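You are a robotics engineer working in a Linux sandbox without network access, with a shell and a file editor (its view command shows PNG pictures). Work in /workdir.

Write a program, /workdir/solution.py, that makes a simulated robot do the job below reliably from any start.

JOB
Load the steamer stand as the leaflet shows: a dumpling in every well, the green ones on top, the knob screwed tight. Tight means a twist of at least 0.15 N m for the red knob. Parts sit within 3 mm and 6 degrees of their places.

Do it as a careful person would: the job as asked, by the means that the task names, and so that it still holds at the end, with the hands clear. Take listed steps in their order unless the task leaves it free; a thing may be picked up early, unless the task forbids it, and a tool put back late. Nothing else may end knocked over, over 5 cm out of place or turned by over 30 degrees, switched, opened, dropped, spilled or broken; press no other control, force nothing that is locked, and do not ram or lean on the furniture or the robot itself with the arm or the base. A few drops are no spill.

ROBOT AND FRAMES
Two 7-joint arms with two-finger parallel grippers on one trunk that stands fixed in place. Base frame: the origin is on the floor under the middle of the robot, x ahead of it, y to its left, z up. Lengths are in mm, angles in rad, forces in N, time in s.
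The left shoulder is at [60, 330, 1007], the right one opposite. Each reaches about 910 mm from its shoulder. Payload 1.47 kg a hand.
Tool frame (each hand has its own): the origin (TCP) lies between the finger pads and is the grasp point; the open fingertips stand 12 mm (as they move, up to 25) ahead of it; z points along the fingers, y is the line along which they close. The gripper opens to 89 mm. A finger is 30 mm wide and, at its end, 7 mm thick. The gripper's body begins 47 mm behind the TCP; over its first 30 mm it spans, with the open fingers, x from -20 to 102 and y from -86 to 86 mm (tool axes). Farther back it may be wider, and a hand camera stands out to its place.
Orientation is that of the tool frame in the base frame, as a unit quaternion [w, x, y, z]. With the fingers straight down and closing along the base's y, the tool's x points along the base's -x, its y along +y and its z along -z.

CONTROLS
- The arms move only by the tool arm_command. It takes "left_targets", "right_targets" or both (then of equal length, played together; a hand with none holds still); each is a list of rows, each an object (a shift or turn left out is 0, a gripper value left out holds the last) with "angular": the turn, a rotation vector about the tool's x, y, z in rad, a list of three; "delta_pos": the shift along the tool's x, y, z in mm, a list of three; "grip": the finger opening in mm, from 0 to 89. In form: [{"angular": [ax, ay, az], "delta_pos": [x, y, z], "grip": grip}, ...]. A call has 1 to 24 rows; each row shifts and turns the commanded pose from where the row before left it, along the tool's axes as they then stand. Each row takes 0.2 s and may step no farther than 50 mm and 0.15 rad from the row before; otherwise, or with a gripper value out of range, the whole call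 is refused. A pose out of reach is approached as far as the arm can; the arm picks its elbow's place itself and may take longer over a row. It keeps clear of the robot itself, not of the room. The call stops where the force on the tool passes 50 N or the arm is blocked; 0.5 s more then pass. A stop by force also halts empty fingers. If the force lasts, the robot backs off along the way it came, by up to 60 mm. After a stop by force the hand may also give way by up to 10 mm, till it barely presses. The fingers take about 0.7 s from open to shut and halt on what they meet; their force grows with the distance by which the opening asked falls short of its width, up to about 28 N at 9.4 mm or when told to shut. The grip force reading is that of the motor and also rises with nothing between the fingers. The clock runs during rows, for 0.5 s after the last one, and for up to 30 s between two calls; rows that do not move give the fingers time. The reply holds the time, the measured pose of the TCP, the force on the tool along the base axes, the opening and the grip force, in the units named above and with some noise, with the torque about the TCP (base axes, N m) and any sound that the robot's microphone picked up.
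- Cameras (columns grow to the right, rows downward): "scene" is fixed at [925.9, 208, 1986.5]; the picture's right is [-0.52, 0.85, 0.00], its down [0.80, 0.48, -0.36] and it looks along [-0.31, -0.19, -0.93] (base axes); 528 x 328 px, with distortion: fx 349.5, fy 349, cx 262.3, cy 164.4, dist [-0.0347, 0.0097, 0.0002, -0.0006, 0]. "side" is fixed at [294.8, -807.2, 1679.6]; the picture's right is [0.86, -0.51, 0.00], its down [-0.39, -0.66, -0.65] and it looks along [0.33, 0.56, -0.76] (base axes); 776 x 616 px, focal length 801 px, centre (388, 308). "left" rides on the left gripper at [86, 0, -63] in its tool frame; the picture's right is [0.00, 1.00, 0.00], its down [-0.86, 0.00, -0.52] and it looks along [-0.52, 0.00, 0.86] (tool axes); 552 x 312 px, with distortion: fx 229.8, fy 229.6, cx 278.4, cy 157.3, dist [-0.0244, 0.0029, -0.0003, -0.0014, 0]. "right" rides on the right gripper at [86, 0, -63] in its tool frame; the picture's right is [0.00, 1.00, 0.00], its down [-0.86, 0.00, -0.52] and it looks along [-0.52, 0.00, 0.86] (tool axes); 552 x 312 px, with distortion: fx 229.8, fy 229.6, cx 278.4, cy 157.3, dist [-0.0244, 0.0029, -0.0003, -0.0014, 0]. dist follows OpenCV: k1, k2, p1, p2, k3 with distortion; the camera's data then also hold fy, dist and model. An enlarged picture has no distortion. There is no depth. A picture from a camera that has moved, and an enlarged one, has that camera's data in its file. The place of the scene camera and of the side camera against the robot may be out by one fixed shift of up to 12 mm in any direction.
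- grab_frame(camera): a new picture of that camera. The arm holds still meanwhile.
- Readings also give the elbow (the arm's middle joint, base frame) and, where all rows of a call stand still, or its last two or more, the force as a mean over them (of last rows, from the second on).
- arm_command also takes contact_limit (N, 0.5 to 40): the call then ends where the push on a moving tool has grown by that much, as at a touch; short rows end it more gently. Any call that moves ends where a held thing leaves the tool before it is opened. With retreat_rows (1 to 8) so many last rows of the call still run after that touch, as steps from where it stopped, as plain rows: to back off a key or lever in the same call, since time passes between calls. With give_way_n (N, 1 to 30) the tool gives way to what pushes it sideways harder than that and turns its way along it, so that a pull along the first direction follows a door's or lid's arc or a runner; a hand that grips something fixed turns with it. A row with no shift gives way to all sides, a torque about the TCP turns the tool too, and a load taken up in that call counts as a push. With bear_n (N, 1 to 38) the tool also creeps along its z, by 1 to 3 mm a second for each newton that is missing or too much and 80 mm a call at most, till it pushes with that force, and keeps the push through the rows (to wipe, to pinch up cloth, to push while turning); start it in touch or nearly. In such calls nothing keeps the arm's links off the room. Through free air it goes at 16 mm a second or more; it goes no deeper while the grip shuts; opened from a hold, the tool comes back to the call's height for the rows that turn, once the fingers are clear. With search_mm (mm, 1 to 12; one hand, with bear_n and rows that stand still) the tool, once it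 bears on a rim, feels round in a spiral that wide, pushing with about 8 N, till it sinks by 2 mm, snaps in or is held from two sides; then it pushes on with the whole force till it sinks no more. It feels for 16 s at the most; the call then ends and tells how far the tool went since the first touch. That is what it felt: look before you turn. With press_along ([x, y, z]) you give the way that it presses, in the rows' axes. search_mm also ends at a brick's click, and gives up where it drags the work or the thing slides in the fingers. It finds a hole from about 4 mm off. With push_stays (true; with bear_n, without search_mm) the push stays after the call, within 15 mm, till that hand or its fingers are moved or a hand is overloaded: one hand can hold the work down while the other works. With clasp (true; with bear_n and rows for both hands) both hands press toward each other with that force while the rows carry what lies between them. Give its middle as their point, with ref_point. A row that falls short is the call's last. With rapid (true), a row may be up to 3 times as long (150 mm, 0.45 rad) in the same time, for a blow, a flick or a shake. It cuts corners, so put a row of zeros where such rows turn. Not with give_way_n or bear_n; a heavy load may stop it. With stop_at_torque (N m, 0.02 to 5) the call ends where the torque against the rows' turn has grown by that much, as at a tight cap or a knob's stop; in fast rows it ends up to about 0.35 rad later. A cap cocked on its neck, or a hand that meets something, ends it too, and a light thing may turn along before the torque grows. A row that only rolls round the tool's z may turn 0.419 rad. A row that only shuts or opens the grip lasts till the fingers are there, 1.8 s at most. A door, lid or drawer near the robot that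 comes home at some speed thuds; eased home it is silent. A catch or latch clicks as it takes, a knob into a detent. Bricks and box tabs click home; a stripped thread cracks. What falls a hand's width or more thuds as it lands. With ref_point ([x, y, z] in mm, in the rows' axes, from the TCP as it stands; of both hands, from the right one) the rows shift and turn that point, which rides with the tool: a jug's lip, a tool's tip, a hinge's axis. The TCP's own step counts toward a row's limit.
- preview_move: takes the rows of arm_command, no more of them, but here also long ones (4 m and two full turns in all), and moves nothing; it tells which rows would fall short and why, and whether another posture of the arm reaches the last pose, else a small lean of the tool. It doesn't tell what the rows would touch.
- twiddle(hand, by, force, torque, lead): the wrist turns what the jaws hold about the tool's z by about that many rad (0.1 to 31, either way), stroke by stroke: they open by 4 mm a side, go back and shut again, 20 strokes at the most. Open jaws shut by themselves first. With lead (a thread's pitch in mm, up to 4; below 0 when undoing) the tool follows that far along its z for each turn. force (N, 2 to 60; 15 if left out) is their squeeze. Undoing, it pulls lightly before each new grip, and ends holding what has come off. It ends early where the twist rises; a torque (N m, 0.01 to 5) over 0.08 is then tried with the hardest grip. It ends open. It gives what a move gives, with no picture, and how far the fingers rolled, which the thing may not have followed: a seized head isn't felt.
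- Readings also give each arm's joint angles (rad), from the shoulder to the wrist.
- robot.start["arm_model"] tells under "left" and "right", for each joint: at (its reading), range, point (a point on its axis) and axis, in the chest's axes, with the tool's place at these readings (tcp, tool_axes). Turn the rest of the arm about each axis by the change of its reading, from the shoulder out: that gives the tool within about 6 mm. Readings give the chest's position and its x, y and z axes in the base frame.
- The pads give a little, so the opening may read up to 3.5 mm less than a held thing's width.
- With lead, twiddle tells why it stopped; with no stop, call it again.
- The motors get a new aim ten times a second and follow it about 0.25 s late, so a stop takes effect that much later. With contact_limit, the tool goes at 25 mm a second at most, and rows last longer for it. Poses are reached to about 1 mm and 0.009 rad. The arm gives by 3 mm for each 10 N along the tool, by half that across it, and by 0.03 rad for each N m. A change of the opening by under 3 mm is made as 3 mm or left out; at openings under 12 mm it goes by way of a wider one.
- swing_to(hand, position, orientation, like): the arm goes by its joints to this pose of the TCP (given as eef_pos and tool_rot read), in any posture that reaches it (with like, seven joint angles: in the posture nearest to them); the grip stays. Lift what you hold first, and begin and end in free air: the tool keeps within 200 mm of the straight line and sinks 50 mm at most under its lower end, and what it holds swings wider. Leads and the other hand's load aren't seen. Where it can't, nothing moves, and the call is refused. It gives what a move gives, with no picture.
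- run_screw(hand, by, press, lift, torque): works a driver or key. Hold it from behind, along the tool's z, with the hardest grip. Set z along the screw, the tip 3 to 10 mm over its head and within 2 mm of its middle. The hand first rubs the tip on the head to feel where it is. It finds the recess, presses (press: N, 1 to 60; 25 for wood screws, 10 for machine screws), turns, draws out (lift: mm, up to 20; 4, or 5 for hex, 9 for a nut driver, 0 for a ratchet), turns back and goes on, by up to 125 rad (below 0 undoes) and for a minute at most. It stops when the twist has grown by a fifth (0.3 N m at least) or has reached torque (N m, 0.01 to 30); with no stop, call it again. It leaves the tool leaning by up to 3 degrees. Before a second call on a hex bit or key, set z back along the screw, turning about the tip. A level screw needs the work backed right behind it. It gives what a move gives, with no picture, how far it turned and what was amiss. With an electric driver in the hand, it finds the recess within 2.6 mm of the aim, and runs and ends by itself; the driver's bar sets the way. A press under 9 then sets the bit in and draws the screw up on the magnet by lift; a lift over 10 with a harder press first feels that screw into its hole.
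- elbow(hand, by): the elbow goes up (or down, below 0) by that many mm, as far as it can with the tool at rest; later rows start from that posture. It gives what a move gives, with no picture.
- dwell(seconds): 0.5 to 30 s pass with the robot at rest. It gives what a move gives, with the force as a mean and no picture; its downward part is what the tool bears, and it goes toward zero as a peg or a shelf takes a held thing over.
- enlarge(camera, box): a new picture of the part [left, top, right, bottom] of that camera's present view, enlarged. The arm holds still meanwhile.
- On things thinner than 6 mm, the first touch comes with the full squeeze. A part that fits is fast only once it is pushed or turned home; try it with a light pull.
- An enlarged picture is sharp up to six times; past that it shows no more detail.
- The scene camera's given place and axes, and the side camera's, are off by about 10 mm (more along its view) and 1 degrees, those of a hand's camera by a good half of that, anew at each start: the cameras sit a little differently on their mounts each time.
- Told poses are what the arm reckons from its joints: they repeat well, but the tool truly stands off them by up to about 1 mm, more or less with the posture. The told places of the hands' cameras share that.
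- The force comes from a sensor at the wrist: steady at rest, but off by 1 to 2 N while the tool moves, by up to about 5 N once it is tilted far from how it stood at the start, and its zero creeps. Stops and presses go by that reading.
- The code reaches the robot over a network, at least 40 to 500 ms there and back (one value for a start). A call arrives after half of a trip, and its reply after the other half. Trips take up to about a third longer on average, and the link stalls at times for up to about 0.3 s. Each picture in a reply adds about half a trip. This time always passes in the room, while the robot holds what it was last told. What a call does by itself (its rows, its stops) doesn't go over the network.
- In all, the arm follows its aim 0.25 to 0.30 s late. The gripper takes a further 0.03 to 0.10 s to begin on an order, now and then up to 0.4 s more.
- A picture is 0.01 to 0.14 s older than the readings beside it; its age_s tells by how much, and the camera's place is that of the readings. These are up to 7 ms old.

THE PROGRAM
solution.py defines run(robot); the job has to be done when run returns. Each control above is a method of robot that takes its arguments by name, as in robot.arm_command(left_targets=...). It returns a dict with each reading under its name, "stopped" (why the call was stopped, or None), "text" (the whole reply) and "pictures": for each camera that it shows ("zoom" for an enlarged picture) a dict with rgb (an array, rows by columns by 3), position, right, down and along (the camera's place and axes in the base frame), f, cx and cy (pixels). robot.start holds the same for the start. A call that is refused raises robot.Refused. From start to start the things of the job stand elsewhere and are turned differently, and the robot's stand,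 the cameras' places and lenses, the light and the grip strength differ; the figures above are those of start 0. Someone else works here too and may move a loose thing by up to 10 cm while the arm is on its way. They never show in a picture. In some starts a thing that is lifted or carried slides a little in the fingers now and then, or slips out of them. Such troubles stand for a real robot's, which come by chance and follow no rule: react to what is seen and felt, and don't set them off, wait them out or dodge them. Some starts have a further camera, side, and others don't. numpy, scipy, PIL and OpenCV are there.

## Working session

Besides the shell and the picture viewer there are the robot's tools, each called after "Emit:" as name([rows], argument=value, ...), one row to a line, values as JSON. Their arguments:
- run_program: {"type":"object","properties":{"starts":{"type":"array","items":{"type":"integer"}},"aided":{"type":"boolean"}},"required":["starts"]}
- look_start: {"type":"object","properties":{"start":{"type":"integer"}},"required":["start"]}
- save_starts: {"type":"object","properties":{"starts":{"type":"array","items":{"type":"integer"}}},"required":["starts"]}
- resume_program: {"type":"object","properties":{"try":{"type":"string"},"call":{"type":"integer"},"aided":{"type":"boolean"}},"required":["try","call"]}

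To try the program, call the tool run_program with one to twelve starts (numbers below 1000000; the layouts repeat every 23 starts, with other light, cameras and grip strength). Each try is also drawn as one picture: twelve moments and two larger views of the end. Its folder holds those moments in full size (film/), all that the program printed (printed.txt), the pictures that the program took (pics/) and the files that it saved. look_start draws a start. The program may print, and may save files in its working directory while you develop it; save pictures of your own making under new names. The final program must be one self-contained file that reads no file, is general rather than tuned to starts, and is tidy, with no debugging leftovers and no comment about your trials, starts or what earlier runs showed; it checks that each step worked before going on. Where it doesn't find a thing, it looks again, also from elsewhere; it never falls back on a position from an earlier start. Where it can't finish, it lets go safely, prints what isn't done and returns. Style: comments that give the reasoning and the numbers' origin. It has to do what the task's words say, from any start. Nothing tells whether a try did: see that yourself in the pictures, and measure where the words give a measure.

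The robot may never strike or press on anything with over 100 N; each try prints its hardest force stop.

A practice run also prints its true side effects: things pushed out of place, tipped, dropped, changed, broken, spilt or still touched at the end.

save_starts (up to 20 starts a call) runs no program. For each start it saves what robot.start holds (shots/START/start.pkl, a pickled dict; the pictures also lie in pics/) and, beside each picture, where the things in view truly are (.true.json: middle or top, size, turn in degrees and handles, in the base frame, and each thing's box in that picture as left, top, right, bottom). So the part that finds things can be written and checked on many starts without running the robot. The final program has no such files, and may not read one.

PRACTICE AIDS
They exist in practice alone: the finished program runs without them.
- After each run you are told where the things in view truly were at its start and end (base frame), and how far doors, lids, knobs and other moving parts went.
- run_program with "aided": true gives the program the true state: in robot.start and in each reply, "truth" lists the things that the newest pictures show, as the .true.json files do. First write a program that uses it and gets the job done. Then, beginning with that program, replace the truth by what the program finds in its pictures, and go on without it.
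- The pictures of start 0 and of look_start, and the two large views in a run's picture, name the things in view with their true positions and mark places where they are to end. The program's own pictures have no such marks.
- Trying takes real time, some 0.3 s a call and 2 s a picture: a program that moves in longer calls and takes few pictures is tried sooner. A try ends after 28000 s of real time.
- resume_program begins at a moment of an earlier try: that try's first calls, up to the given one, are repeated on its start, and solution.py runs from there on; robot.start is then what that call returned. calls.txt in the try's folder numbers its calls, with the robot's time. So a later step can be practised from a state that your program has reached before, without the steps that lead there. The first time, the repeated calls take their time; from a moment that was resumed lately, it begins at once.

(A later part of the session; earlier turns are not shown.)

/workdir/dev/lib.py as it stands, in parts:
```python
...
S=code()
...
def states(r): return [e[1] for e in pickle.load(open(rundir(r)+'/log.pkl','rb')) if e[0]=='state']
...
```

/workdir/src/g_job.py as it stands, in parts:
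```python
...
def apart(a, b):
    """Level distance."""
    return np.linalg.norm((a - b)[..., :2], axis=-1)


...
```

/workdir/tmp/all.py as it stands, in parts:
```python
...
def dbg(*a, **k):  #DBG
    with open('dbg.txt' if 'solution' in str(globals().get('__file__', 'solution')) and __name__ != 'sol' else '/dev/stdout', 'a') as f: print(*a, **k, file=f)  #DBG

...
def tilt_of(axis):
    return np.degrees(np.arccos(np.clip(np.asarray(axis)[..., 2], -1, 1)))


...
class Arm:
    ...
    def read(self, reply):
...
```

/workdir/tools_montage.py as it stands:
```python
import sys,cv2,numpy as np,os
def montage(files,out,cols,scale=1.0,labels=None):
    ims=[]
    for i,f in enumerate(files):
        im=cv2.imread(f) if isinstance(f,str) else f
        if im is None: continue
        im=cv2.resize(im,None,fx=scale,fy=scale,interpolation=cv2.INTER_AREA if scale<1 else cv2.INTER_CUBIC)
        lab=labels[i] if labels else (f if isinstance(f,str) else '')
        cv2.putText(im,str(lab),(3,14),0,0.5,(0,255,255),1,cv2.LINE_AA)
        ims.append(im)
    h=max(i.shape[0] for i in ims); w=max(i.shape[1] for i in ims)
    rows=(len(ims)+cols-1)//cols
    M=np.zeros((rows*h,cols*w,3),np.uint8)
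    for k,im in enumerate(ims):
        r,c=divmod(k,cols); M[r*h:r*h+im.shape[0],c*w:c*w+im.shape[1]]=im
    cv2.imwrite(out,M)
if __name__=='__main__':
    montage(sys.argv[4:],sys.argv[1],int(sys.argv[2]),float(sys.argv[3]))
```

```bash
cd /workdir && awk '/^12 /{f=1} f' runs/034_start10/dbg.txt | grep -v '^   settle' | sed -e 's/the force on the tool changed by as much as was asked; the commanded pose now l\?i\?/touch/' | cut -c1-170 | awk '!/touch/'
```

```text
12 wheat dumpling right [ 752. -331.  784.] tilt 0 pitch 0 [ 0.   0.  24.4] ('final', np.float64(870.0), 10) mark -3.0 clock 579.5 plan 12.6
  hover [0.28 0.92 0.  ] 0.82 <[-0.57  0.5   0.5 ] 0 -23.0>
  grip 35.6 2.2 err [-0.13 -0.3  -0.  ]
  held [ 0.68 -0.05 19.2 ] moved [ 1.   -0.05 -0.7 ] turn [ 0.11 -1.89  0.  ] 0.85 35.2 <[-0.01 -0.27  1.02] 10 11.0>
  well [647.77  71.27 852.51] [-0.59 -0.3 ] 4
  lowered [ 0.24 -0.01  1.01] [-0.7  0.3  0.3]
  placed [0.63 0.91 0.  ] 0.8 <[-0.6   0.18  0.01] 0 12.0>
13 long spacer right [ 570. -214.  788.] tilt 0 pitch -10 [ 0.  0. 25.] ('final', np.float64(877.0), 0) mark -1.4 clock 612.1 plan 0.1
  hover [ 0.9  -0.42 -0.01] 0.98 <[-0.58 -0.06 -0.  ] 0 47.0>
  grip 19.1 26.1 err [ 0.57  0.88 -0.82]
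  rim [-0.64 -0.62  0.19] 1.0 <[-1.01  0.41  0.19] 0 -90.0>
  rod [-0.13 -0.15  0.  ] 0.96 [677.86  40.26 932.  ]
  held [-0.85  0.03 28.29] moved [0.39 0.03 0.28] turn [-0.06 -0.08 -0.01] 0.99 19.1 <[-0.07 -0.05  0.17] 0 61.0>
  enter [0. 0.] True [  0.45  -0.84 -10.51] [-0.4  0.5  0.1]
  down [ 0.55 -0.64  2.09] [-0.6  0.2  0.2]
  seated [ 0.14 -0.35  0.52] 0.88 tilt 0.1 yaw 44.7 <[-1.   -0.09 -0.48] 0 54.0>
14 plate left [743. 565. 778.] tilt 0 pitch 0 [ 0.  72.  24.6] ('final', np.float64(902.5), 0) mark -0.3 clock 479.1 plan 0.0
  hover [-0.25  0.17 -0.2 ] 24 <[-0.14  0.3   1.06] 0 47.0>
  grip 6.4 25.9 err [0.39 0.02 0.9 ]
  rim [-0.23  1.71  0.06] 0.68 <[-0.14  1.32  0.06] 0 -90.0>
  rod [-2.37  4.01 -0.01] 0.27 [676.5   45.33 931.99]
  held [ 0.57 68.81 29.47] moved [ 0.28 -2.75  6.9 ] turn [ 6.27 -0.53 -0.04] 24 6.0 <[0.01 0.37 1.03] 7 0.0>
  enter [0. 0.] False [ 0.17 -0.53 -4.3 ] [-2.2  0.8  0.2]
  enter [1.8 0. ] False [ 1.37 -0.73 -2.8 ] [-1.5  0.5 -0.1]
  enter [0.  1.8] False [-0.03  1.97 -5.8 ] [-1.5  0.   1.2]
  enter [-1.8  0. ] False [-1.83 -0.43 -7.5 ] [ 0.8  0.5 -1.5]
  enter [-0.  -1.8] False [ 0.07 -2.13 -2.6 ] [-1.1  0.7 -0.5]
  enter [2.77 1.6 ] False [ 2.97  1.87 -3.2 ] [-1.1  0.7  0.5]
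  enter [0.  3.2] False [-0.13  2.77 -3.5 ] [-1.5  1.1  0.2]
  held [ 0.23 69.28 23.06] moved [-0.34  0.47 -6.41] turn [-4.83 -1.28 -0.16] 24 6.0 <[0.17 0.16 0.93] 6 -1.0>
  enter [-2.77  1.6 ] False [-2.63  1.37 -9.  ] [ 0.5 -1.3  3.3]
  enter [-2.77 -1.6 ] False [-2.43 -1.33 -5.6 ] [ 0.   1.3 -0.1]
  enter [-0.  -3.2] False [-0.73 -2.53 -4.8 ] [-1.5  2.1  0.6]
  enter [ 2.77 -1.6 ] False [ 2.97 -1.83 -4.3 ] [-1.1  0.9  0.6]
!!! Step 14: the plate does not go over the rod.
  rim [-1.45  0.91  0.06] 0.68 <[-0.36  1.58  0.06] 0 -90.0>
  rod [ 3.58 -2.75  0.01] 0.22 [682.21  38.83 932.01]
  held [ 0.48 68.75 28.98] moved [-0.09 -0.05 -0.49] turn [-0.   -0.1  -0.01] 24 6.0 <[-0.63  0.6   0.85] 7 0.0>
  held [ 0.37 68.6  29.08] moved [-0.11 -0.16  0.1 ] turn [ 0.16 -0.05 -0.01] 24 6.0 <[-0.71  0.73  0.85] 1 0.0>
  enter [0. 0.] True [ -0.02   0.09 -10.92] [-1.1  0.7 -0.9]
  down [-0.62  0.09  1.88] [-0.3  0.1 -0.3]
  seated [-0.66  0.16  1.6 ] 22 tilt 0.1 yaw 44.7 <[-0.02  0.74  1.1 ] 0 0.0>
15 green dumpling right [ 723. -410.  784.] tilt 0 pitch -28 [-5.   0.  24.4] ('final', np.float64(916.5), 0) mark -3.3 clock 653.8 plan 1.9
  hover [ 0.53 -0.18  0.  ] 0.74 
  grip 35.6 3.1 err [0.2  0.85 0.61]
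   !! right stopped in row 16 (right hand): the held thing left the tool; the commanded pose is now the measured one [] [699.7  15.2 974.7] [-0.9  1.3  2.1]
  held [ 0.47 -0.07 20.51] moved [ 2.24 -0.07  1.02] turn [1.61 0.37 0.87] 0.36 34.0 <[ 0.19  2.82 89.73] 0 66.0>
!!! Step 15: a part slipped out of the fingers.
survey [678.31  41.36 775.  ] 26 [('wheat', []), ('green', [0.97, 0.88, 0.89, 0.98]), ('short', [0.8, 0.38]), ('long ', []), ('knob', [0.84]), ('plate', [])]
     lead 0.0 29 101 0.8
     lead 0.16 23 111 0.78
  inspect green dumpling [705.93  35.38 916.71] tilt 23 111 match 0.78 0.96 
     lead 0.0 0 0 0.79
     lead 0.25 0 0 0.85
  inspect green dumpling [ 633.82 -214.39  783.5 ] tilt 0 0 match 0.85 0.96 
15 green dumpling right [ 634. -214.  784.] tilt 0 pitch -10 [ 5.   0.  24.4] ('final', np.float64(919.5), 10) mark -4.8 clock 951.4 plan 18.6
  hover [-0.55  0.04  0.  ] 0.86 
  grip 34.7 2.6 err [-0.4   0.5   0.04]
  held [ 6.32 -0.07 19.17] moved [ 0.9  -0.07 -0.76] turn [1.18 0.07 0.21] 0.91 34.7 <[ -3.05   2.98 123.82] 0 66.0>
  well [708.09  10.63 898.41] [ 0.04 -0.48] 18
  lowered [ 0.19 -0.03 -0.51] [-0.5 -0.5  0.5]
  placed [ 0.73 -5.26  0.  ] 0.56 <[-0.17 -4.63 45.91] 0 66.0>
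!!! Step 15: the green dumpling may not sit in the middle of its well.
     lead 0.0 157 108 0.9
     lead 0.0 157 108 0.9
     lead 0.09 156 120 0.85
  inspect green dumpling [706.37  10.77 912.54] tilt 156 120 match 0.85 0.81 <[-2.63  0.77 45.54] 0 66.0>
     lead 0.0 0 0 0.84
     lead 0.24 0 0 0.83
  inspect green dumpling [ 555.53 -312.27  783.5 ] tilt 0 0 match 0.83 0.97 <[-0.47 -0.27  0.5 ] 0 77.0>
15 green dumpling right [ 556. -312.  784.] tilt 0 pitch 0 [ 0.   0.  24.4] ('aside', array([570., -70., 784.]), 0) mark -0.7 clock 1028.8 plan 16.7
  hover [-0.15 -0.14  0.  ] 0.9 <[-0.62 -0.41  0.5 ] 0 77.0>
  grip 34.7 2.2 err [ 0.02 -0.29  0.8 ]
  held [ 0.63 -0.06 18.78] moved [ 0.43 -0.06  0.08] turn [0.69 1.86 0.  ] 0.84 34.7 <[ 0.35 -0.44 -0.18] 0 107.0>
  lowered [ 0.08 -0.31  0.62] [-0.1  0.3 -0.2]
     lead 0.0 0 0 0.84
     lead 0.31 0 0 0.87
  inspect green dumpling [570.04 -70.98 783.5 ] tilt 0 0 match 0.87 0.97 <[0.04 0.02 0.5 ] 0 107.0>
15 green dumpling right [570. -71. 784.] tilt 0 pitch 0 [ 0.   0.  24.4] ('aside', array([570., -70., 784.]), 0) mark -0.7 clock 1079.5 plan 17.1
  hover [-0.86  0.32  0.  ] 0.89 <[-0.82  0.34  0.5 ] 0 107.0>
  grip 35.6 2.0 err [0.12 0.26 0.1 ]
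  held [-0.07 -0.1  17.62] moved [ 0.09 -0.1  -0.38] turn [0.4  0.57 0.  ] 0.82 35.2 <[-0.83  0.26  0.58] 0 107.0>
  lowered [ 0.23 -0.5   0.28] [-0.3  0.  -0.4]
     lead 0.0 0 0 0.82
     lead 0.31 0 0 0.87
  inspect green dumpling [571.09 -70.37 783.5 ] tilt 0 0 match 0.87 0.97 <[ 0.09 -0.37  0.5 ] 0 107.0>
15 green dumpling left [571. -70. 784.] tilt 0 pitch -10 [-5.   0.  24.4] ('final', np.float64(915.5), 10) mark -5.7 clock 899.9 plan 23.6
  hover [0.41 0.61 0.  ] 0.83 <[0.5  0.24 0.5 ] 0 107.0>
  grip 35.2 1.9 err [ 0.12 -0.28  0.  ]
  held [-3.01 -0.08 16.83] moved [ 1.1  -0.08 -1.13] turn [ 0.65 -0.83  0.11] 0.92 35.2 <[-0.2   0.04  0.87] 10 92.0>
  well [708.62   9.35 898.01] [ 0.57 -1.76] 0.5862800428123875
   !! left stopped in row 4 (left hand): the held thing left the tool; the commanded pose is now the measured one [] [706.4  11.6 941.9] [-0.5  1.   1.9]
  lowered [0.55 0.09 0.86] [0.1 0.4 2.6]
  placed [  4.81 -12.37   0.  ] 0.33 <[  5.43 -13.02  44.51] 0 66.0>
!!! Step 15: the green dumpling may not sit in the middle of its well.
     lead 0.0 0 0 0.0
     lead 0.0 60 66 0.77
     lead 0.0 60 66 0.77
     lead 0.03 162 91 0.72
  inspect green dumpling [712.41   1.32 902.03] tilt 162 91 match 0.72 0.91 <[ 4.41 -8.68 34.03] 0 66.0>
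     lead 0.0 0 0 0.93
     lead 0.3 0 0 0.91
  inspect green dumpling [ 567.52 -417.85  783.5 ] tilt 0 0 match 0.91 0.94 
15 green dumpling right [ 568. -418.  784.] tilt 0 pitch 0 [ 0.   0.  24.4] ('aside', array([570., -70., 784.]), 0) mark -0.7 clock 1231.3 plan 12.8
  hover [-0.32  0.92  0.  ] 0.78 
  grip 35.2 2.3 err [-0.71 -0.47 -0.1 ]
  held [ 0.71  0.01 16.58] moved [ 0.75  0.01 -1.22] turn [0.48 1.64 0.  ] 0.96 35.2 
  lowered [0.02 0.74 1.02] [0.2 0.4 0. ]
     lead 0.0 0 0 0.93
     lead 0.33 0 0 0.9
  inspect green dumpling [570.53 -69.61 783.5 ] tilt 0 0 match 0.9 0.96 
15 green dumpling right [571. -70. 784.] tilt 0 pitch 0 [ 0.   0.  24.4] ('aside', array([570., -70., 784.]), 0) mark -0.7 clock 1278.4 plan 16.6
  hover [-0.98  0.44  0.  ] 0.75 
  grip 34.7 2.3 err [-0.15  0.08  0.3 ]
  held [ 1.2   0.04 17.04] moved [ 1.02  0.04 -1.16] turn [ 0.12  1.86 -0.  ] 0.93 34.7 
  lowered [0.32 0.37 1.36] [-0.2  0.3 -0.5]
     lead 0.0 0 0 0.96
     lead 0.33 0 0 0.9
  inspect green dumpling [570.18 -69.53 783.5 ] tilt 0 0 match 0.9 0.98 
15 green dumpling left [570. -70. 784.] tilt 0 pitch -10 [ 0.   0.  24.4] ('final', np.float64(915.5), 10) mark -5.7 clock 1182.6 plan 23.5
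  hover [0.05 0.53 0.  ] 0.83 
  grip 35.6 1.7 err [0.87 0.3  0.37]
  held [ 1.91 -0.01 16.99] moved [ 1.26 -0.01 -1.3 ] turn [-0.41  0.11 -0.07] 0.95 35.2 <[  0.11   0.96 119.64] 0 66.0>
  well [708.48   8.51 897.99] [ 0.43 -2.6 ] 0.5563306432690074
!!! Step 15: something is in the way of the green dumpling.
  held [ 4.05 -0.03 18.45] moved [ 2.14 -0.02  1.46] turn [0.17 1.21 0.02] 0.83 34.5 <[  0.19  -1.18 116.15] 0 64.0>
  well [708.89   8.69 897.98] [ 0.84 -2.42] 0.615203162257043
  lowered [-0.73  0.05  3.33] [-1.3  0.9  1.2]
  placed [-1.1   4.09  0.  ] 0.11 <[ 1.79  4.78 44.48] 0 63.0>
!!! Step 15: the green dumpling may not sit in the middle of its well.
     lead 0.0 0 0 0.0
     lead 0.0 0 0 0.0
     lead 0.0 0 0 0.0
     lead 0.0 0 0 0.0
  inspect green dumpling [708.89   8.69 912.5 ] tilt 0 0 match 0.0 0.82 <[ 2.89  0.69 44.5 ] 0 63.0>
!!! Step 15: a green dumpling is not where it was.
survey [679.08  36.12 775.  ] 26 [('wheat', []), ('green', [0.88, 0.88, 0.64, 0.28]), ('short', [0.8]), ('long ', []), ('knob', [0.84]), ('plate', [])]
     lead 0.0 70 138 0.79
     lead 0.03 75 99 0.77
     lead 0.04 52 175 0.78
     lead 0.07 52 175 0.79
  inspect green dumpling [663.17 -15.6  911.95] tilt 52 175 match 0.79 0.96 <[-0.83  0.4  -0.05] 50 36.0>
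     lead -0.0 0 0 0.77
     lead 0.07 0 0 0.71
     lead 0.07 0 0 0.72
     lead 0.07 0 0 0.72
  inspect green dumpling [703.19  35.06 917.22] tilt 0 0 match 0.72 0.8 
     lead 0.0 66 -177 0.0
     lead 0.0 73 -21 0.7
     lead 0.0 73 -21 0.7
     lead 0.0 73 -21 0.7
  inspect green dumpling [689.65 -12.29 902.64] tilt 73 -21 match 0.7 0.67 
     lead 0.0 37 75 0.68
     lead 0.04 0 0 0.54
     lead -0.02 0 0 0.51
     lead 0.06 0 0 0.56
  inspect green dumpling [706.34   3.   934.67] tilt 0 0 match 0.56 1.0 <[ 0.34 -5.   66.67] 0 63.0>
15 green dumpling right [706.   3. 935.] tilt 0 pitch -20 [ 0.   0.  24.4] ('aside', array([570., -70., 784.]), 0) mark -1.9 clock 1680.4 plan 5.7
  hover [-0.92  0.19  0.  ] 0.89 <[-0.58 -4.81 66.67] 0 63.0>
  grip 34.7 2.3 err [ 0.55  1.04 -0.2 ]
  held [ 2.04 -0.05 18.45] moved [ 0.95 -0.05  0.74] turn [ 0.73 -0.07  0.27] 0.81 34.7 
  lowered [-0.22 -0.25  1.36] [-0.9 -0.7  0.9]
15 green dumpling right [703.  35. 917.] tilt 0 pitch -20 [-10.    0.   24.4] ('final', np.float64(919.5), 10) mark -4.9 clock 1716.5 plan 2.4
  hover [-0.14 -0.15  0.  ] 0.82 
  grip 34.7 3.2 err [-0.07  0.52 -0.57]
   !! right stopped in row 4 (right hand): the held thing left the tool; the commanded pose is now the measured one [] [689.4  31.6 976.1] [-1.1  0.4  0.8]
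  held [-3.03  0.02 21.95] moved [4.64 0.02 4.23] turn [-0.79  1.28 -0.29] 0.13 33.6 
!!! Step 15: a part slipped out of the fingers.
```

```bash
cd /workdir && cat > dev/s1.py <<'E'
from lib import *
import re
for r in sorted(glob.glob('runs/03[34]_*')):
    lines=open(r+'/dbg.txt').read().split('\n'); ST=states(r)
    # one state per attempt; attempts end with '!!! ' or begin with a plan line
    plan=None
    for i,l in enumerate(lines):
        if re.match(r'\d+ \w',l): plan=l
        if 'slipped out' in l:
            at=[x for x in lines[i-3:i] if 'left the tool' in x][-1]; at=np.array(re.findall(r'\[\] \[(.*?)\]',at)[0].split(),float)
            step=int(plan.split()[0]); kind=re.match(r'\d+ (.*?) (left|right)',plan)[1]; src=np.array(re.findall(r'\[(.*?)\]',plan)[0].split(),float)
            for a,b in zip(ST,ST[1:]):
                A=[t for t in a['loose'] if t['kind']==kind]; B=[t for t in b['loose'] if t['kind']==kind]
                if len(a['load'])==step-1==len(b['load']) and any(np.linalg.norm(t['centre']-src)<8 for t in A) and b['clock']-a['clock']>70:
                    new=[t for t in B if t['match']>.55 and all(np.linalg.norm(t['centre']-u['centre'])>8 or np.linalg.norm(u['centre']-src)<8 for u in A)]
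                    near=sorted((round(float(S.apart(t['centre'],at))),t['kind'][:5]) for t in a['loose']+[a['stand']] if np.linalg.norm(t['centre']-src)>8 and (t['match']>.6 or t['kind']=='stand'))[:2]
                    print(r[5:],step,kind[:6],'from',src,'stop',at,'near',near,'->',[(t['centre'].round().tolist(),round(S.tilt_of(t['frame'][:,2]))) for t in new]); break
E
python3 dev/s1.py; ls runs/034_start21/film
```

```text
033_start10 12 wheat  from [ 634. -369.  784.] stop [ 634.1 -369.6  873.4] near [(79, 'short'), (82, 'green')] -> [([640.0, -368.0, 784.0], 0)]
033_start19 13 long s from [524. -71. 788.] stop [520.9 -75.6 887.4] near [(127, 'stand'), (171, 'knob')] -> [([525.0, -70.0, 788.0], 0)]
033_start19 14 plate from [693. 508. 778.] stop [619.4 515.8 868.2] near [(420, 'knob'), (523, 'stand')] -> [([685.0, 509.0, 777.0], 0)]
033_start2 4 wheat  from [ 560. -197.  783.] stop [ 557.6 -194.8  858. ] near [(73, 'wheat'), (96, 'green')] -> [([560.0, -196.0, 784.0], 0)]
033_start2 9 wheat  from [ 481. -344.  784.] stop [ 548.1 -141.8 1007.9] near [(56, 'wheat'), (90, 'green')] -> [([599.0, -246.0, 783.0], 0), ([540.0, -309.0, 788.0], 82)]
033_start21 6 wheat  from [ 576. -210.  784.] stop [626.9  23.4 961.3] near [(54, 'stand'), (60, 'knob')] -> [([627.0, -254.0, 783.0], 113), ([962.0, 356.0, 779.0], 74)]
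033_start21 10 wheat  from [ 793. -164.  779.] stop [624.5 -81.1 869.5] near [(39, 'long '), (102, 'knob')] -> [([612.0, -61.0, 790.0], 71), ([965.0, 352.0, 779.0], 70)]
033_start7 16 green  from [ 636. -145.  784.] stop [ 652.9   63.4 1001.5] near [(34, 'stand'), (149, 'knob')] -> [([748.0, 26.0, 779.0], 80)]
034_start10 15 green  from [ 723. -410.  784.] stop [699.7  15.2 974.7] near [(34, 'stand'), (242, 'green')] -> [([706.0, 36.0, 914.0], 159)]
034_start10 15 green  from [703.  35. 917.] stop [689.4  31.6 976.1] near [(15, 'stand'), (252, 'green')] -> [([706.0, 35.0, 917.0], 23), ([708.0, 11.0, 913.0], 0)]
034_start11 1 short  from [524. -82. 780.] stop [516.1 -73.4 856.3] near [(49, 'wheat'), (64, 'short')] -> [([524.0, -82.0, 780.0], 0)]
034_start2 3 wheat  from [ 557. -137.  784.] stop [600.9   2.2 995.1] near [(26, 'stand'), (136, 'long ')] -> [([560.0, -342.0, 784.0], 174), ([615.0, 17.0, 823.0], 163), ([540.0, -309.0, 788.0], 80)]
034_start21 14 plate from [644. 582. 778.] stop [587.  499.2 865. ] near [(468, 'stand'), (494, 'knob')] -> [([647.0, 546.0, 778.0], 0)]
034_start21 18 green  from [ 742. -394.  784.] stop [ 701.9 -239.6  873.2] near [(68, 'wheat'), (198, 'short')] -> [([848.0, -240.0, 779.0], 28)]
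034_start21 18 green  from [ 845. -240.  774.] stop [ 804.9 -208.   843.2] near [(275, 'short'), (279, 'stand')] -> []
034_start6 9 wheat  from [ 658. -227.  784.] stop [ 655.7 -221.3  872.3] near [(69, 'wheat'), (93, 'wheat')] -> [([660.0, -228.0, 783.0], 153), ([578.0, -251.0, 789.0], 82)]
034_start6 15 green  from [ 503. -285.  784.] stop [ 569.2 -143.7  891.5] near [(107, 'wheat'), (140, 'knob')] -> [([585.0, -169.0, 790.0], 33)]
034_start9 3 wheat  from [ 560. -197.  784.] stop [601.2  -2.5 997.7] near [(25, 'stand'), (127, 'knob')] -> [([539.0, -241.0, 785.0], 121), ([635.0, -210.0, 784.0], 0)]
00_0s.png
01_54s.png
02_115s.png
03_205s.png
04_319s.png
05_502s.png
06_763s.png
07_940s.png
08_1157s.png
09_1432s.png
10_1854s.png
11_2250s.png
```

View /workdir/runs/034_start21/film.png

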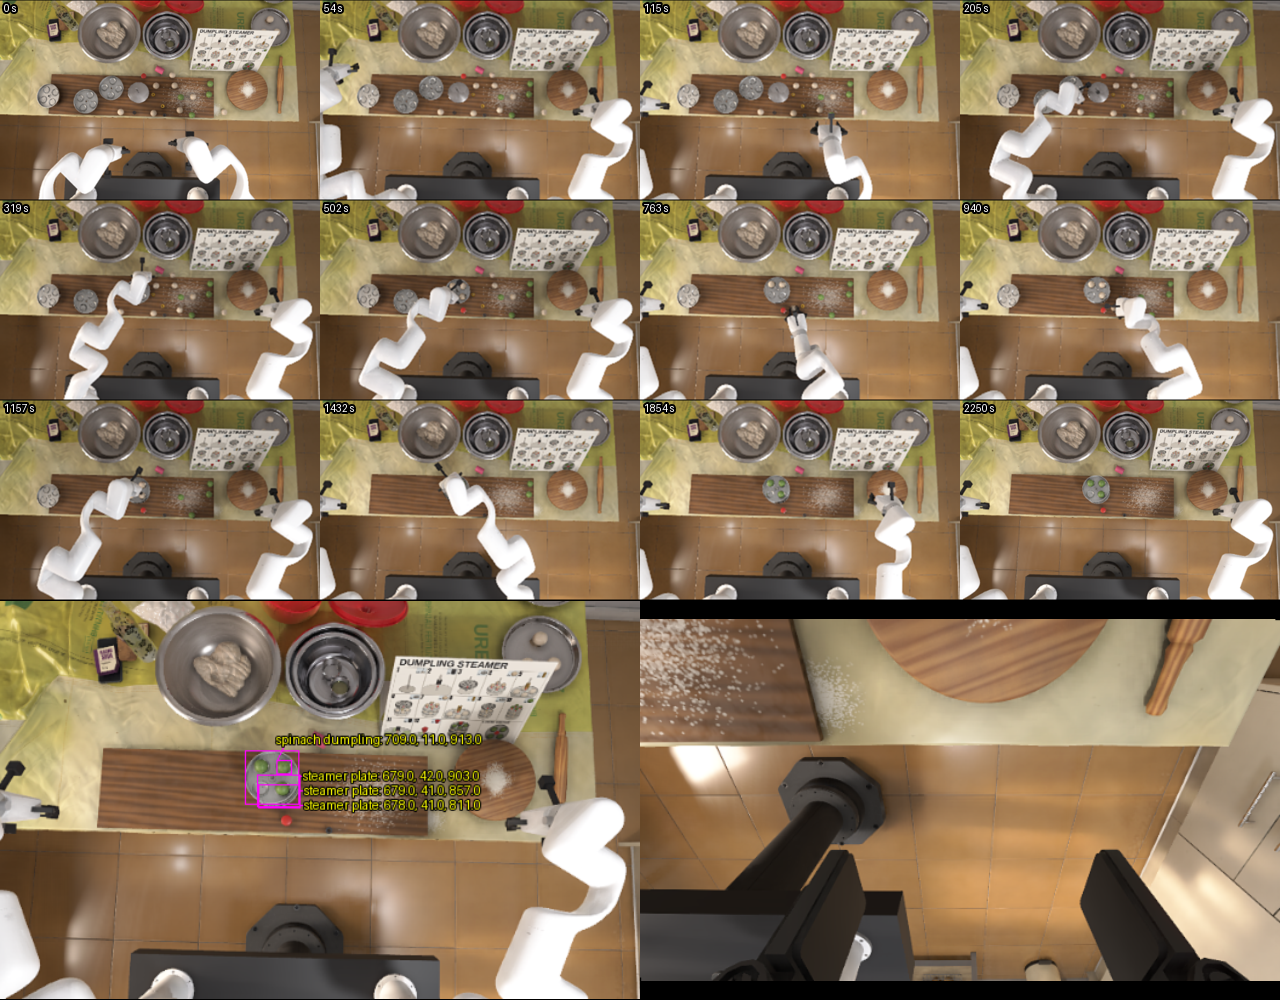

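```bash
cd /workdir && wc -l src/*.py && cat src/g_job.py | head -420
```

```text
   110 src/a_basics.py
   252 src/b_arm.py
   192 src/c_camera.py
   308 src/d_shapes.py
   235 src/e_scene.py
   231 src/f_plan.py
   703 src/g_job.py
  2031 total
# ----------------------------------------------------------------------------------------------
# The job
# ----------------------------------------------------------------------------------------------
LEAFLET = [SHORT, PLATE, *[WHEAT] * 4, LONG, PLATE, *[WHEAT] * 4, LONG, PLATE, *[GREEN] * 4, SHORT, KNOB]
TWIST = 0.2            # N m: midway between the 0.15 asked for and the 0.25 at which the loaded stand turns along
TURNS = np.arange(0, 360, 15)
WHOLE, CLEAR = [0, 0, 552, 312], [140, 40, 416, 196]      # a hand camera's view, and the part free of fingers
SCAN = [(151, (100, 300, 500)), (15, (600, 400, 200, 0)), (-131, (100, 300, 500))]     # that part lies 58 mm ahead


def apart(a, b):
    """Level distance."""
    return np.linalg.norm((a - b)[..., :2], axis=-1)


class Job:
    def __init__(self, robot):
        self.robot = robot
        self.arms = [Arm(robot, "left"), Arm(robot, "right")]
        self.table = Table()
        self.loose = []            # the parts that are still to be put on
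        self.phantoms = []         # parts that a close look did not bear out: moved since, or flour or print
        self.stand = None
        self.load = []             # the parts on the stand, in order
        self.stale = True          # whether things may lie otherwise than is known
        self.plan = None           # the last plan on which a part was picked up
        self.rng = np.random.default_rng(0)

    # ---- the state of the stand ----
    @property
    def tier(self):
        """The topmost plate on the stand."""
        return next((thing for thing in self.load[::-1] if thing.kind is PLATE), None)

    def wanted(self, kind):
        return LEAFLET[len(self.load):].count(kind)

    def seat(self, kind):
        """A part of this kind as it would sit next on the rod.  The leaflet has the wells on the diagonals."""
        height = sum(HUB if t.kind is PLATE else t.kind.height for t in self.load if t.kind not in DUMPLINGS)
        yaw = bearing(self.tier.frame[:, 0]) if self.tier else 45.0
        return standing(kind, self.stand.centre, BOARD_Z + FOOT.height + height, yaw)

    def empty_wells(self):
        filled = [t.centre for t in self.load if t.kind in DUMPLINGS and t.centre[2] > self.tier.centre[2]]
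        return [well for well in self.tier.place(WELLS) if all(apart(well, centre) > 20 for centre in filled)]

    def shift_stand(self, point, yaw=0.0):
        R = turn(UP, yaw)
        shift = (point - R @ self.stand.centre) * [1, 1, 0]
        self.stand, *self.load = (thing.carried(shift, R) for thing in (self.stand, *self.load))

    def room(self, without=None):
        return Room(self.table, [thing for thing in (self.stand, *self.load, *self.loose) if thing is not without])

    # ---- getting about ----
    def park(self, arm):
        self.climb(arm)
        arm.retire()

    def make_way(self, arm):
        """Before an arm sets out: the other one steps aside, and a posture that has flipped over is undone."""
        self.park(self.arms[arm is self.arms[0]])
        if arm.flipped:
            self.park(arm)

    def climb(self, arm):
        """Up to where the hand passes over the rod."""
        if arm.p[2] < ROD_TOP + 45:
            self.travel(arm, arm.tucked(np.r_[min(arm.p[0], self.stand.centre[0] + 60), arm.p[1], 1010], arm.R), arm.R)

    def travel(self, arm, p, R, opening=None):
        """To a pose by a way that clears all that is known to stand about."""
        gap = arm.gap if opening is None else opening
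        if gap < arm.gap - 3:
            arm.grip(opening)
        room, step = self.room(), 49
        legs = room.route(arm, p, R, arm.boxes(gap))
        if arm.held:
            legs, step = room.kept_low(arm, legs, arm.boxes(gap)), 30
        for leg in legs:
            last = leg is legs[-1]
            if last or np.linalg.norm(leg[0][-1] - arm.p) > 1 or not np.allclose(leg[1][-1], arm.R, atol=0.01):
                arm.follow(*leg, step=step, rest=2 * last, grip=opening if leg is not legs[0] else None)
            if leg is legs[1]:
                arm.lift_elbow()

    def overhead(self, arm, x, y, slant=0.0):
        """The camera 340 mm over this place on the board: the fingers then clear the rod by 45 mm."""
        arm.fly(*arm.camera.pose_for(np.array([x, y, BOARD_Z + 340]), 0, 180, slant))

    # ---- looking round ----
    def get_bearings(self):
        """Calibrate the cameras and find the board."""
        views = []
        for arm in self.arms:
            arm.retire()
        for arm in self.arms:
            for x, y in (740, 260), (620, 260), (700, 120), (700, 420):
                self.overhead(arm, x, arm.side * y)
                if arm.camera.calibrate():
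                    break
            self.overhead(arm, 620, arm.side * 260)
            views.append(arm.camera.shoot(WHOLE))
            measure_tint(arm.camera, views[-1:])
            self.park(arm)
        self.table.find_board(views)

    def scan(self, rows, slant=0.0):
        """Overlapping close views, each 230 mm by 408, and wide ones of what stands behind the board.

        Rows give the camera's places from the board's middle.  Later scans are offset, to see other sides."""
        views, wide = [], []
        middle = self.table.middle + [0, 0 if self.stand is None else self.rng.uniform(-40, 40)]
        for arm in self.arms:
            self.make_way(arm)
            self.climb(arm)
            arm.grip(89)
            for x, ys in rows:
                for y in ys:       # any nearer, and the wrist would meet the trunk
                    self.overhead(arm, max(middle[0] + x, 440), middle[1] + arm.side * y, slant)
                    views.append(arm.camera.shoot(CLEAR))
                    if x > Table.HALF[0]:
                        wide.append(arm.camera.shoot(WHOLE))
            if not slant:
                measure_tint(arm.camera, [view for view in views if view.camera is arm.camera and view.C[0] > 500])
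            self.park(arm)
        return views, wide

    def survey(self):
        """Find the stand, the loose parts and the furniture anew."""
        views, wide = self.scan(SCAN)
        if self.stand is None:
            self.table.find_board(views + wide)
        plates = self.table.find_plates(views)
        self.find_stand(views, plates)
        found = plates + self.table.find_parts(views, self.tier)
        # A part that has rolled under the rim of a bowl shows only at a slant.
        if any(sum(t.kind is kind and t.match > 0.65 for t in self.sift(found)) < self.wanted(kind) for kind in SMALL):
            views += self.scan([(70, (400, 200, 0))], -8)[0]
            found = plates + self.table.find_parts(views, self.tier)
        self.loose = list(self.sift(found))
        dbg('survey', self.stand.centre, len(views), [(k.name[:5], [round(float(t.match), 2) for t in self.loose if t.kind is k]) for k in (*SMALL, PLATE)])  #DBG
        self.table.find_furniture(views + wide, [self.stand, *self.loose])

    def sift(self, found):
        """The loose ones among these parts, with what is known of them from before."""
        for thing in found:
            at_its_place = lambda things, reach: [
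                t for t in things if t.kind is thing.kind and np.linalg.norm(t.centre - thing.centre) < reach]
            if known := at_its_place(self.loose, 5):
                yield known[0]
            elif not at_its_place(self.load, 12):
                # At the outset a part well inside the board stands; one at its edge, or a new one, may have tumbled.
                sure = not self.loose + self.load and tilt_of(thing.axis) < 10 and self.table.inset(thing.centre) > 9
                yield replace(thing, sure=thing.sure or sure and thing.match > 0.7,
                              match=thing.match - 0.3 * len(at_its_place(self.phantoms, 15)))

    def find_stand(self, views, plates):
        tier = self.tier
        for disc_fit, near in self.table.discs(views, *((PLATE, tier.bottom(), [tier.centre]) if tier else (FOOT, BOARD_Z))):
            if disc_fit.match > 0.3 and self.table.inset(disc_fit.centre) > 0 and all(
                    apart(disc_fit.centre, plate.centre) > 70 for plate in plates):
                self.stand = self.stand or standing(FOOT, disc_fit.centre, BOARD_Z)
                self.shift_stand(disc_fit.centre)
                if tier:
                    fits = [fit_vents(near, replace(self.tier, frame=tier.frame @ turn(UP, yaw)), (3, 3, 0.5, 0.5, 20))
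                            for yaw in (0, 15, -15, 30, -30, 45)]
                    fit = max(fits, key=lambda fit: fit.match)
                    self.shift_stand(disc_fit.centre, wrap(bearing(fit.frame[:, 0]) - bearing(tier.frame[:, 0]), 90))
                return
        raise Lost("the stand is not to be seen")

    def snap(self, arm, point, radius):
        """A close view of a point, without what the rod and the parts hide there."""
        view = arm.camera.shoot_at(point, radius)
        rod = lathe([(5.5, BOARD_Z), (5.5, ROD_TOP + 1)]) + self.stand.centre * [1, 1, 0]
        depth = (rod - view.C) @ unit(point - view.C)
        view.cover(rod[(depth > 10) & (depth < np.linalg.norm(point - view.C) - 12)])
        for thing in self.load + self.loose:
            if thing.kind is not PLATE and 40 < (thing.centre - view.C) @ unit(point - view.C) < np.linalg.norm(point - view.C) - 25:
                view.cover(thing.place(thing.kind.shell))
        LOG.append(('cover', view.n, cv2.imencode('.png', view.covered.astype(np.uint8))[1]))  #DBG
        return view

    def swap(self, old, new):
        self.loose[self.loose.index(old)] = new
        return new

    def strike_off(self, thing):
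        self.loose.remove(thing)
        self.phantoms.append(thing)
        raise Lost(f"a {thing.kind.name} is not where it was")

    def look_round(self, thing, slants):
        """Close views of a thing from ever other sides, at the first of these slants where there is room."""
        room, options = self.room(thing), []
        for arm in self.arms:
            for rank, slant in enumerate(slants):
                for distance in 170, 220, 280:
                    ps, Rs = arm.camera.pose_for(thing.centre, distance, TURNS, slant)
                    marks = room.rate(arm, ps, Rs, 60, np.tile(-UP, (len(ps), 1)), 12, 5)
                    marks += 0.3 * self.rng.random(len(ps)) - rank - distance / 100 - apart(arm.shoulder, thing.centre) / 300
                    options += [(mark - 8 * room.hidden(thing, p + R @ arm.camera.place), arm, p, R)
                                for p, R, mark in zip(ps, Rs, marks) if mark > -np.inf]
        if not options:
            raise Trouble(f"there is no room to look at the {thing.kind.name}")
        while options:
            _, arm, p, R = options.pop(np.argmax([option[0] for option in options]))
            self.make_way(arm)
            self.travel(arm, p, R, 60)
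            yield self.snap(arm, thing.centre, max(thing.kind.radius + 18, 34))
            sight = R @ CAMERA_AXES[:, 2]
            options = [(mark - 5 * (sight @ Q @ CAMERA_AXES[:, 2]) ** 2 - (other is not arm), other, q, Q)
                       for mark, other, q, Q in options]

    def on_tier(self, thing):
        return self.tier is not None and apart(thing.centre, self.tier.centre) < PLATE.radius and thing.centre[2] > self.tier.centre[2]

    def inspect(self, thing):
        """Find out which way up a part lies."""
        floors = [self.tier.place(WELLS[0])[2]] if self.on_tier(thing) else self.table.floors(thing.centre)
        if thing.kind in DUMPLINGS:      # its flat base shows only from low down
            views, fit = [], replace(thing, match=0.0)
            for view in islice(self.look_round(thing, (72, 62, 45, 25)), 4):
                views.append(view)
                fit, lead = dumpling_pose(views, thing)
                dbg('     lead', round(lead, 2), round(tilt_of(fit.axis)), round(bearing(fit.axis)), round(fit.match, 2))  #DBG
                if lead > 0.08:
                    break
        else:
            views = list(islice(self.look_round(thing, (45, 60, 25)), 2))
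            fit = best_pose(views, thing.kind, thing.centre, floors, 0.9)
        lift = min((floor - fit.bottom() for floor in floors), key=abs)      # the floors are known better than that
        fit.centre = fit.centre + UP * lift * (abs(lift) < 4)
        dbg('  inspect', thing.kind.name, fit.centre, 'tilt', round(tilt_of(fit.axis)), round(bearing(fit.axis)), 'match', round(fit.match, 2), round(coloured_share(views, fit), 2), off(fit)); LOG.append(('fit', 'inspect', [v.n for v in views], pack(fit), pack(thing), floors, true(fit)))  #DBG
        if fit.match < 0.4 or coloured_share(views, fit) < 0.25:
            self.strike_off(thing)
        return self.swap(thing, replace(thing, centre=fit.centre, frame=fit.frame, sure=True))

    def adopt(self, kind):
        """Whether a dumpling that was left or dropped on the top plate proves to sit in a well, as it should."""
        for thing in [t for t in self.loose if t.kind is kind and kind in DUMPLINGS and self.on_tier(t)]:
            thing = thing if thing.sure else self.inspect(thing)
            # The collar leaves it 2 mm of play; one that rides on the collar is at least 5 mm off.
            if tilt_of(thing.axis) < 10 and min(apart(well, thing.centre) for well in self.empty_wells()) < 3.5:
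                self.loose.remove(thing)
                self.load.append(thing)
                return True
        return False

    # ---- choosing ----
    def final_goals(self, kind):
        seat = self.seat(kind)
        frames = [(frame, 0, 0) for frame in turn(UP, TURNS)]
        if kind in DUMPLINGS:      # the farthest well first: it has the fewest ways to be reached
            well = max(self.empty_wells(), key=lambda well: min(apart(well, arm.shoulder) for arm in self.arms))
            # Where the hand can't get past the rod, the dumpling may lean towards the robot and drop the last bit.
            poses = [(np.eye(3), 0, 0), (np.eye(3), 4, 1.5)] + [
                (turn(heading(pivot), 10), drop, 1 + drop / 4) for pivot in (225, 270, 315) for drop in (3, 7)]
            frames = [(lean @ frame, drop, cost) for lean, drop, cost in poses for frame in turn(UP, np.arange(0, 360, 10))]
            return Goals(kind, [(well + UP * kind.height / 2, 0)], frames, BACK, True)
        if kind is KNOB:
            frames += [(turn(heading(270), 2) @ frame, 0, 2) for frame in turn(UP, TURNS)]      # 8 mm more reach
            return Goals(kind, [(standing(kind, seat.centre, ROD_TOP - 10).centre, 0)], frames, 20, True)
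        if kind is PLATE:
            frames = [(seat.frame @ turn(UP, yaw), 0, 0) for yaw in range(45, 360, 90)]
        drops = (0,) if kind is PLATE else (2, 8, 14, 20)      # a spacer may slide the last bit by itself
        return Goals(kind, [(seat.centre + UP * drop, drop / 10) for drop in drops], frames, ROD_TOP + 15 - seat.bottom(), True)

    def spare_goals(self, thing, anyhow):
        """Free places on the board, where a part is set down to be taken again in a better way."""
        kind = thing.kind
        points = Table.GRID[::6, ::6].reshape(-1, 2)
        points = points[self.table.inset(points) > kind.radius + 18]
        others = [t for t in (self.stand, *self.loose) if t is not thing]
        free = np.min([apart(points, t.centre[:2]) - t.kind.radius - 12 * (t is self.stand) for t in others], 0) - kind.radius
        far = np.max([apart(points, arm.shoulder[:2]) for arm in self.arms], 0)
        costs = np.where(free > 12, np.maximum(60 - free, 0) / 20 + np.maximum(far - 630, 0) / 25, np.inf)
        places = []
        while len(places) < 4 and costs.min() < np.inf:
            i = costs.argmin()
            places.append((np.r_[points[i], BOARD_Z], costs[i]))
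            costs[apart(points, points[i]) < 45] = np.inf
        # A dumpling rights itself from up to 45 degrees, and has another rest at 71.
        tilts = {0: 0, 28: 0.8} if kind in DUMPLINGS else {0: 0}
        if tilt_of(thing.axis) > 110:      # too far to be turned upright in one move
            tilts |= {71: 2.5, 85: 3.5} if kind in DUMPLINGS else {90: 3}
        if anyhow:                         # as it lies, only out of its corner
            tilts.setdefault(round(tilt_of(thing.axis)), 4)
        frames = []
        for tilt, cost in tilts.items():
            for frame in (turn(UP, TURNS)[:, None] @ turn((0, 1, 0), sorted({tilt, -tilt}))).reshape(-1, 3, 3):
                lift = -Thing(kind, np.zeros(3), frame).bottom()
                frames += [(frame, lift + drop, cost + drop / 3) for drop in ((0, 4) if kind in DUMPLINGS else (0,))]
        return Goals(kind, places, frames, 50, False)

    def best_plan(self, thing, goals, least, room=None):
        room = room or self.room(thing)
        plans = [plan_move(arm, thing, room, goals, least, self.rng) for arm in self.arms]
        return max(filter(None, plans), key=lambda plan: plan.mark - 0.5 * plan.arm.parked, default=None)

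    def stock(self, kind):
        """As many loose parts of a kind as are still wanted, the surest first."""
        return sorted((t for t in self.loose if t.kind is kind), key=lambda t: -t.match - t.sure)[:self.wanted(kind)]

    def choose(self, kind):
        """A plan for the next part.  Straight to the stand if there is room, else by way of the board."""
        things = self.stock(kind)
        if not things:
            raise Lost(f"no {kind.name} is to be seen")
        # First whatever lies on the stand, then the nearest, which makes room round the stand.
        things.sort(key=lambda t: (t.misses, t.centre[2] < BOARD_Z + 30, not t.sure, apart(t.centre, self.stand.centre)))
        for least in CLEARANCES:
            for final in True, False:
                for i, thing in enumerate(things):
                    ready = [t for t in things if t.sure and tilt_of(t.axis) < 10]
                    if not final and any(t.moves > 1 for t in ready) and least > CLEARANCES[-1]:
                        break        # one stands in the open already, so it is the goal that is tight
                    if not thing.sure:
                        if ready and final:
                            continue
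                        thing = things[i] = self.inspect(thing)
                    # Only a dumpling that has been seen to stand goes into a well.
                    if final and kind in DUMPLINGS and tilt_of(thing.axis) > 10:
                        continue
                    goals = self.final_goals(kind) if final else self.spare_goals(thing, least <= 2 and not thing.moves)
                    if plan := self.best_plan(thing, goals, least):
                        return plan
        raise Trouble(f"no {kind.name} can be reached")

    def forestall(self):
        """A plan to fetch a part that the loaded stand would put out of reach, or None if there is no such part."""
        tower = Room(self.table, [self.stand] + [standing(PLATE, self.stand.centre, z) for z in np.arange(800, ROD_TOP - 17, 23)])
        for thing in (t for kind in SMALL for t in self.stock(kind)):
            if not thing.moves and thing.misses < 2 and apart(thing.centre, self.stand.centre + [150, 0, 0]) < 230:
                thing = thing if thing.sure or self.table.inset(thing.centre) > 0 else self.inspect(thing)
                if not self.best_plan(thing, self.spare_goals(thing, True), 2, tower):
                    thing = thing if thing.sure else self.inspect(thing)
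                    for least in CLEARANCES:
                        if plan := self.best_plan(thing, self.spare_goals(thing, least <= 2), least):
                            return plan
        return None

    # ---- handling ----
    def pick(self, plan):
        arm, thing, (p, R) = plan.arm, plan.thing, plan.pick
        kind, grip, self.plan = thing.kind, GRIPS[thing.kind], plan
        self.make_way(arm)
        self.travel(arm, p - BACK * plan.way, R, grip.opening)
        view = self.snap(arm, thing.centre, kind.radius + 14)
        if kind is PLATE:
            fit = fit_vents([view], thing, (5, 5, 1, 2, 5))
            found = fit.match >= 8
        else:
            fit = fit_part(view, thing, 6)
            found = fit.match > 0.3       # a neighbour may hide a third of it
        dbg('  hover', fit.centre - thing.centre, round(fit.match, 2), off(fit)); LOG.append(('fit', 'hover', [view.n], pack(fit)))  #DBG
        if not found:
            self.strike_off(thing)
        shift = fit.centre - thing.centre
        thing = self.swap(thing, replace(fit, match=thing.match, misses=thing.misses + 1))
        p, arm.way_out = p + shift, arm.p + shift
        if self.room(thing).clearance(arm, p[None], R[None], hand_boxes(grip.opening))[0] < -2:
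            raise Trouble(f"no room for the fingers at the {kind.name}")
        arm.follow([arm.way_out, p - 30 * plan.way], [R, R], step=25, rest=1)
        arm.settle()
        if not arm.creep(p):
            if np.linalg.norm(arm.at - p) > 2:
                thing.sure = kind is PLATE
                raise Lost(f"the fingers met something on the way to the {kind.name}")
            arm.line(arm.at - plan.way, rest=1)
        arm.grip(grip.closed)
        dbg('  grip', arm.gap, arm.squeeze, 'err', arm.at - p)  #DBG
        arm.held = thing.seen_from(arm.at, arm.at_R)
        if kind is not PLATE:      # the pads centre it, and square it up
            axis = unit(arm.held.axis * [1, 0, 1])
            flip = kind in SPACERS and (plan.R @ axis) @ plan.goal.axis < 0
            arm.held = replace(arm.held, centre=arm.held.centre * [1, 0, 1], frame=swing(-axis if flip else axis))
        if not arm.grips():
            arm.held = None
            raise Lost(f"the fingers missed the {kind.name}")
        self.loose.remove(thing)
        self.withdraw(arm, step=12)

    def withdraw(self, arm, step=25):
        if arm.way_out is not None:
            arm.line(arm.way_out, step=step, rest=2)
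            arm.way_out = None

    @staticmethod
    def view_held(arm):
        held = arm.see_held()
        # Against flour a dumpling may not stand out; where it lands is checked in any case.
        if held is None and not (arm.held.kind in DUMPLINGS and arm.grips()):
            raise Trouble(f"the {arm.held.kind.name} is not in the fingers as it should be")
        arm.held = held or arm.held

    @staticmethod
    def aim(arm, goal, R):
        """The tool pose near orientation R that puts the held part at the goal."""
        held = arm.held
        pivot = np.cross(R @ held.axis, goal.axis)
        if held.kind not in DUMPLINGS or np.linalg.norm(pivot) > 0.2:       # a dumpling settles by itself
            R = Rotation.from_rotvec(pivot).as_matrix() @ R
        if held.kind is PLATE:     # its goal's frame is that of the grasp, between two wells
            R = turn(UP, wrap(bearing(goal.frame[:, 0]) + 45 - bearing(R @ held.frame[:, 0]), 90)) @ R
        return goal.centre - R @ held.centre, R

    def lower(self, arm, goal, R):
        """From above the goal, set the held part down, let go and draw back."""
        p, R = self.aim(arm, goal, R)
        arm.way_out = np.r_[p[:2], arm.p[2]]
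        if self.room().clearance(arm, p[None], R[None], hand_boxes(GRIPS[goal.kind].opening))[0] < -1:
            raise Trouble(f"no room for the fingers to set the {goal.kind.name} down")
        arm.follow([arm.way_out, p + 16 * UP], [R, R], step=20, rest=1)
        arm.settle()
        if not arm.creep(p + 0.7 * UP, step=2) and arm.at[2] > p[2] + 7:
            raise Trouble(f"something is in the way of the {goal.kind.name}")
        dbg('  lowered', arm.at - p, arm.force)  #DBG
```

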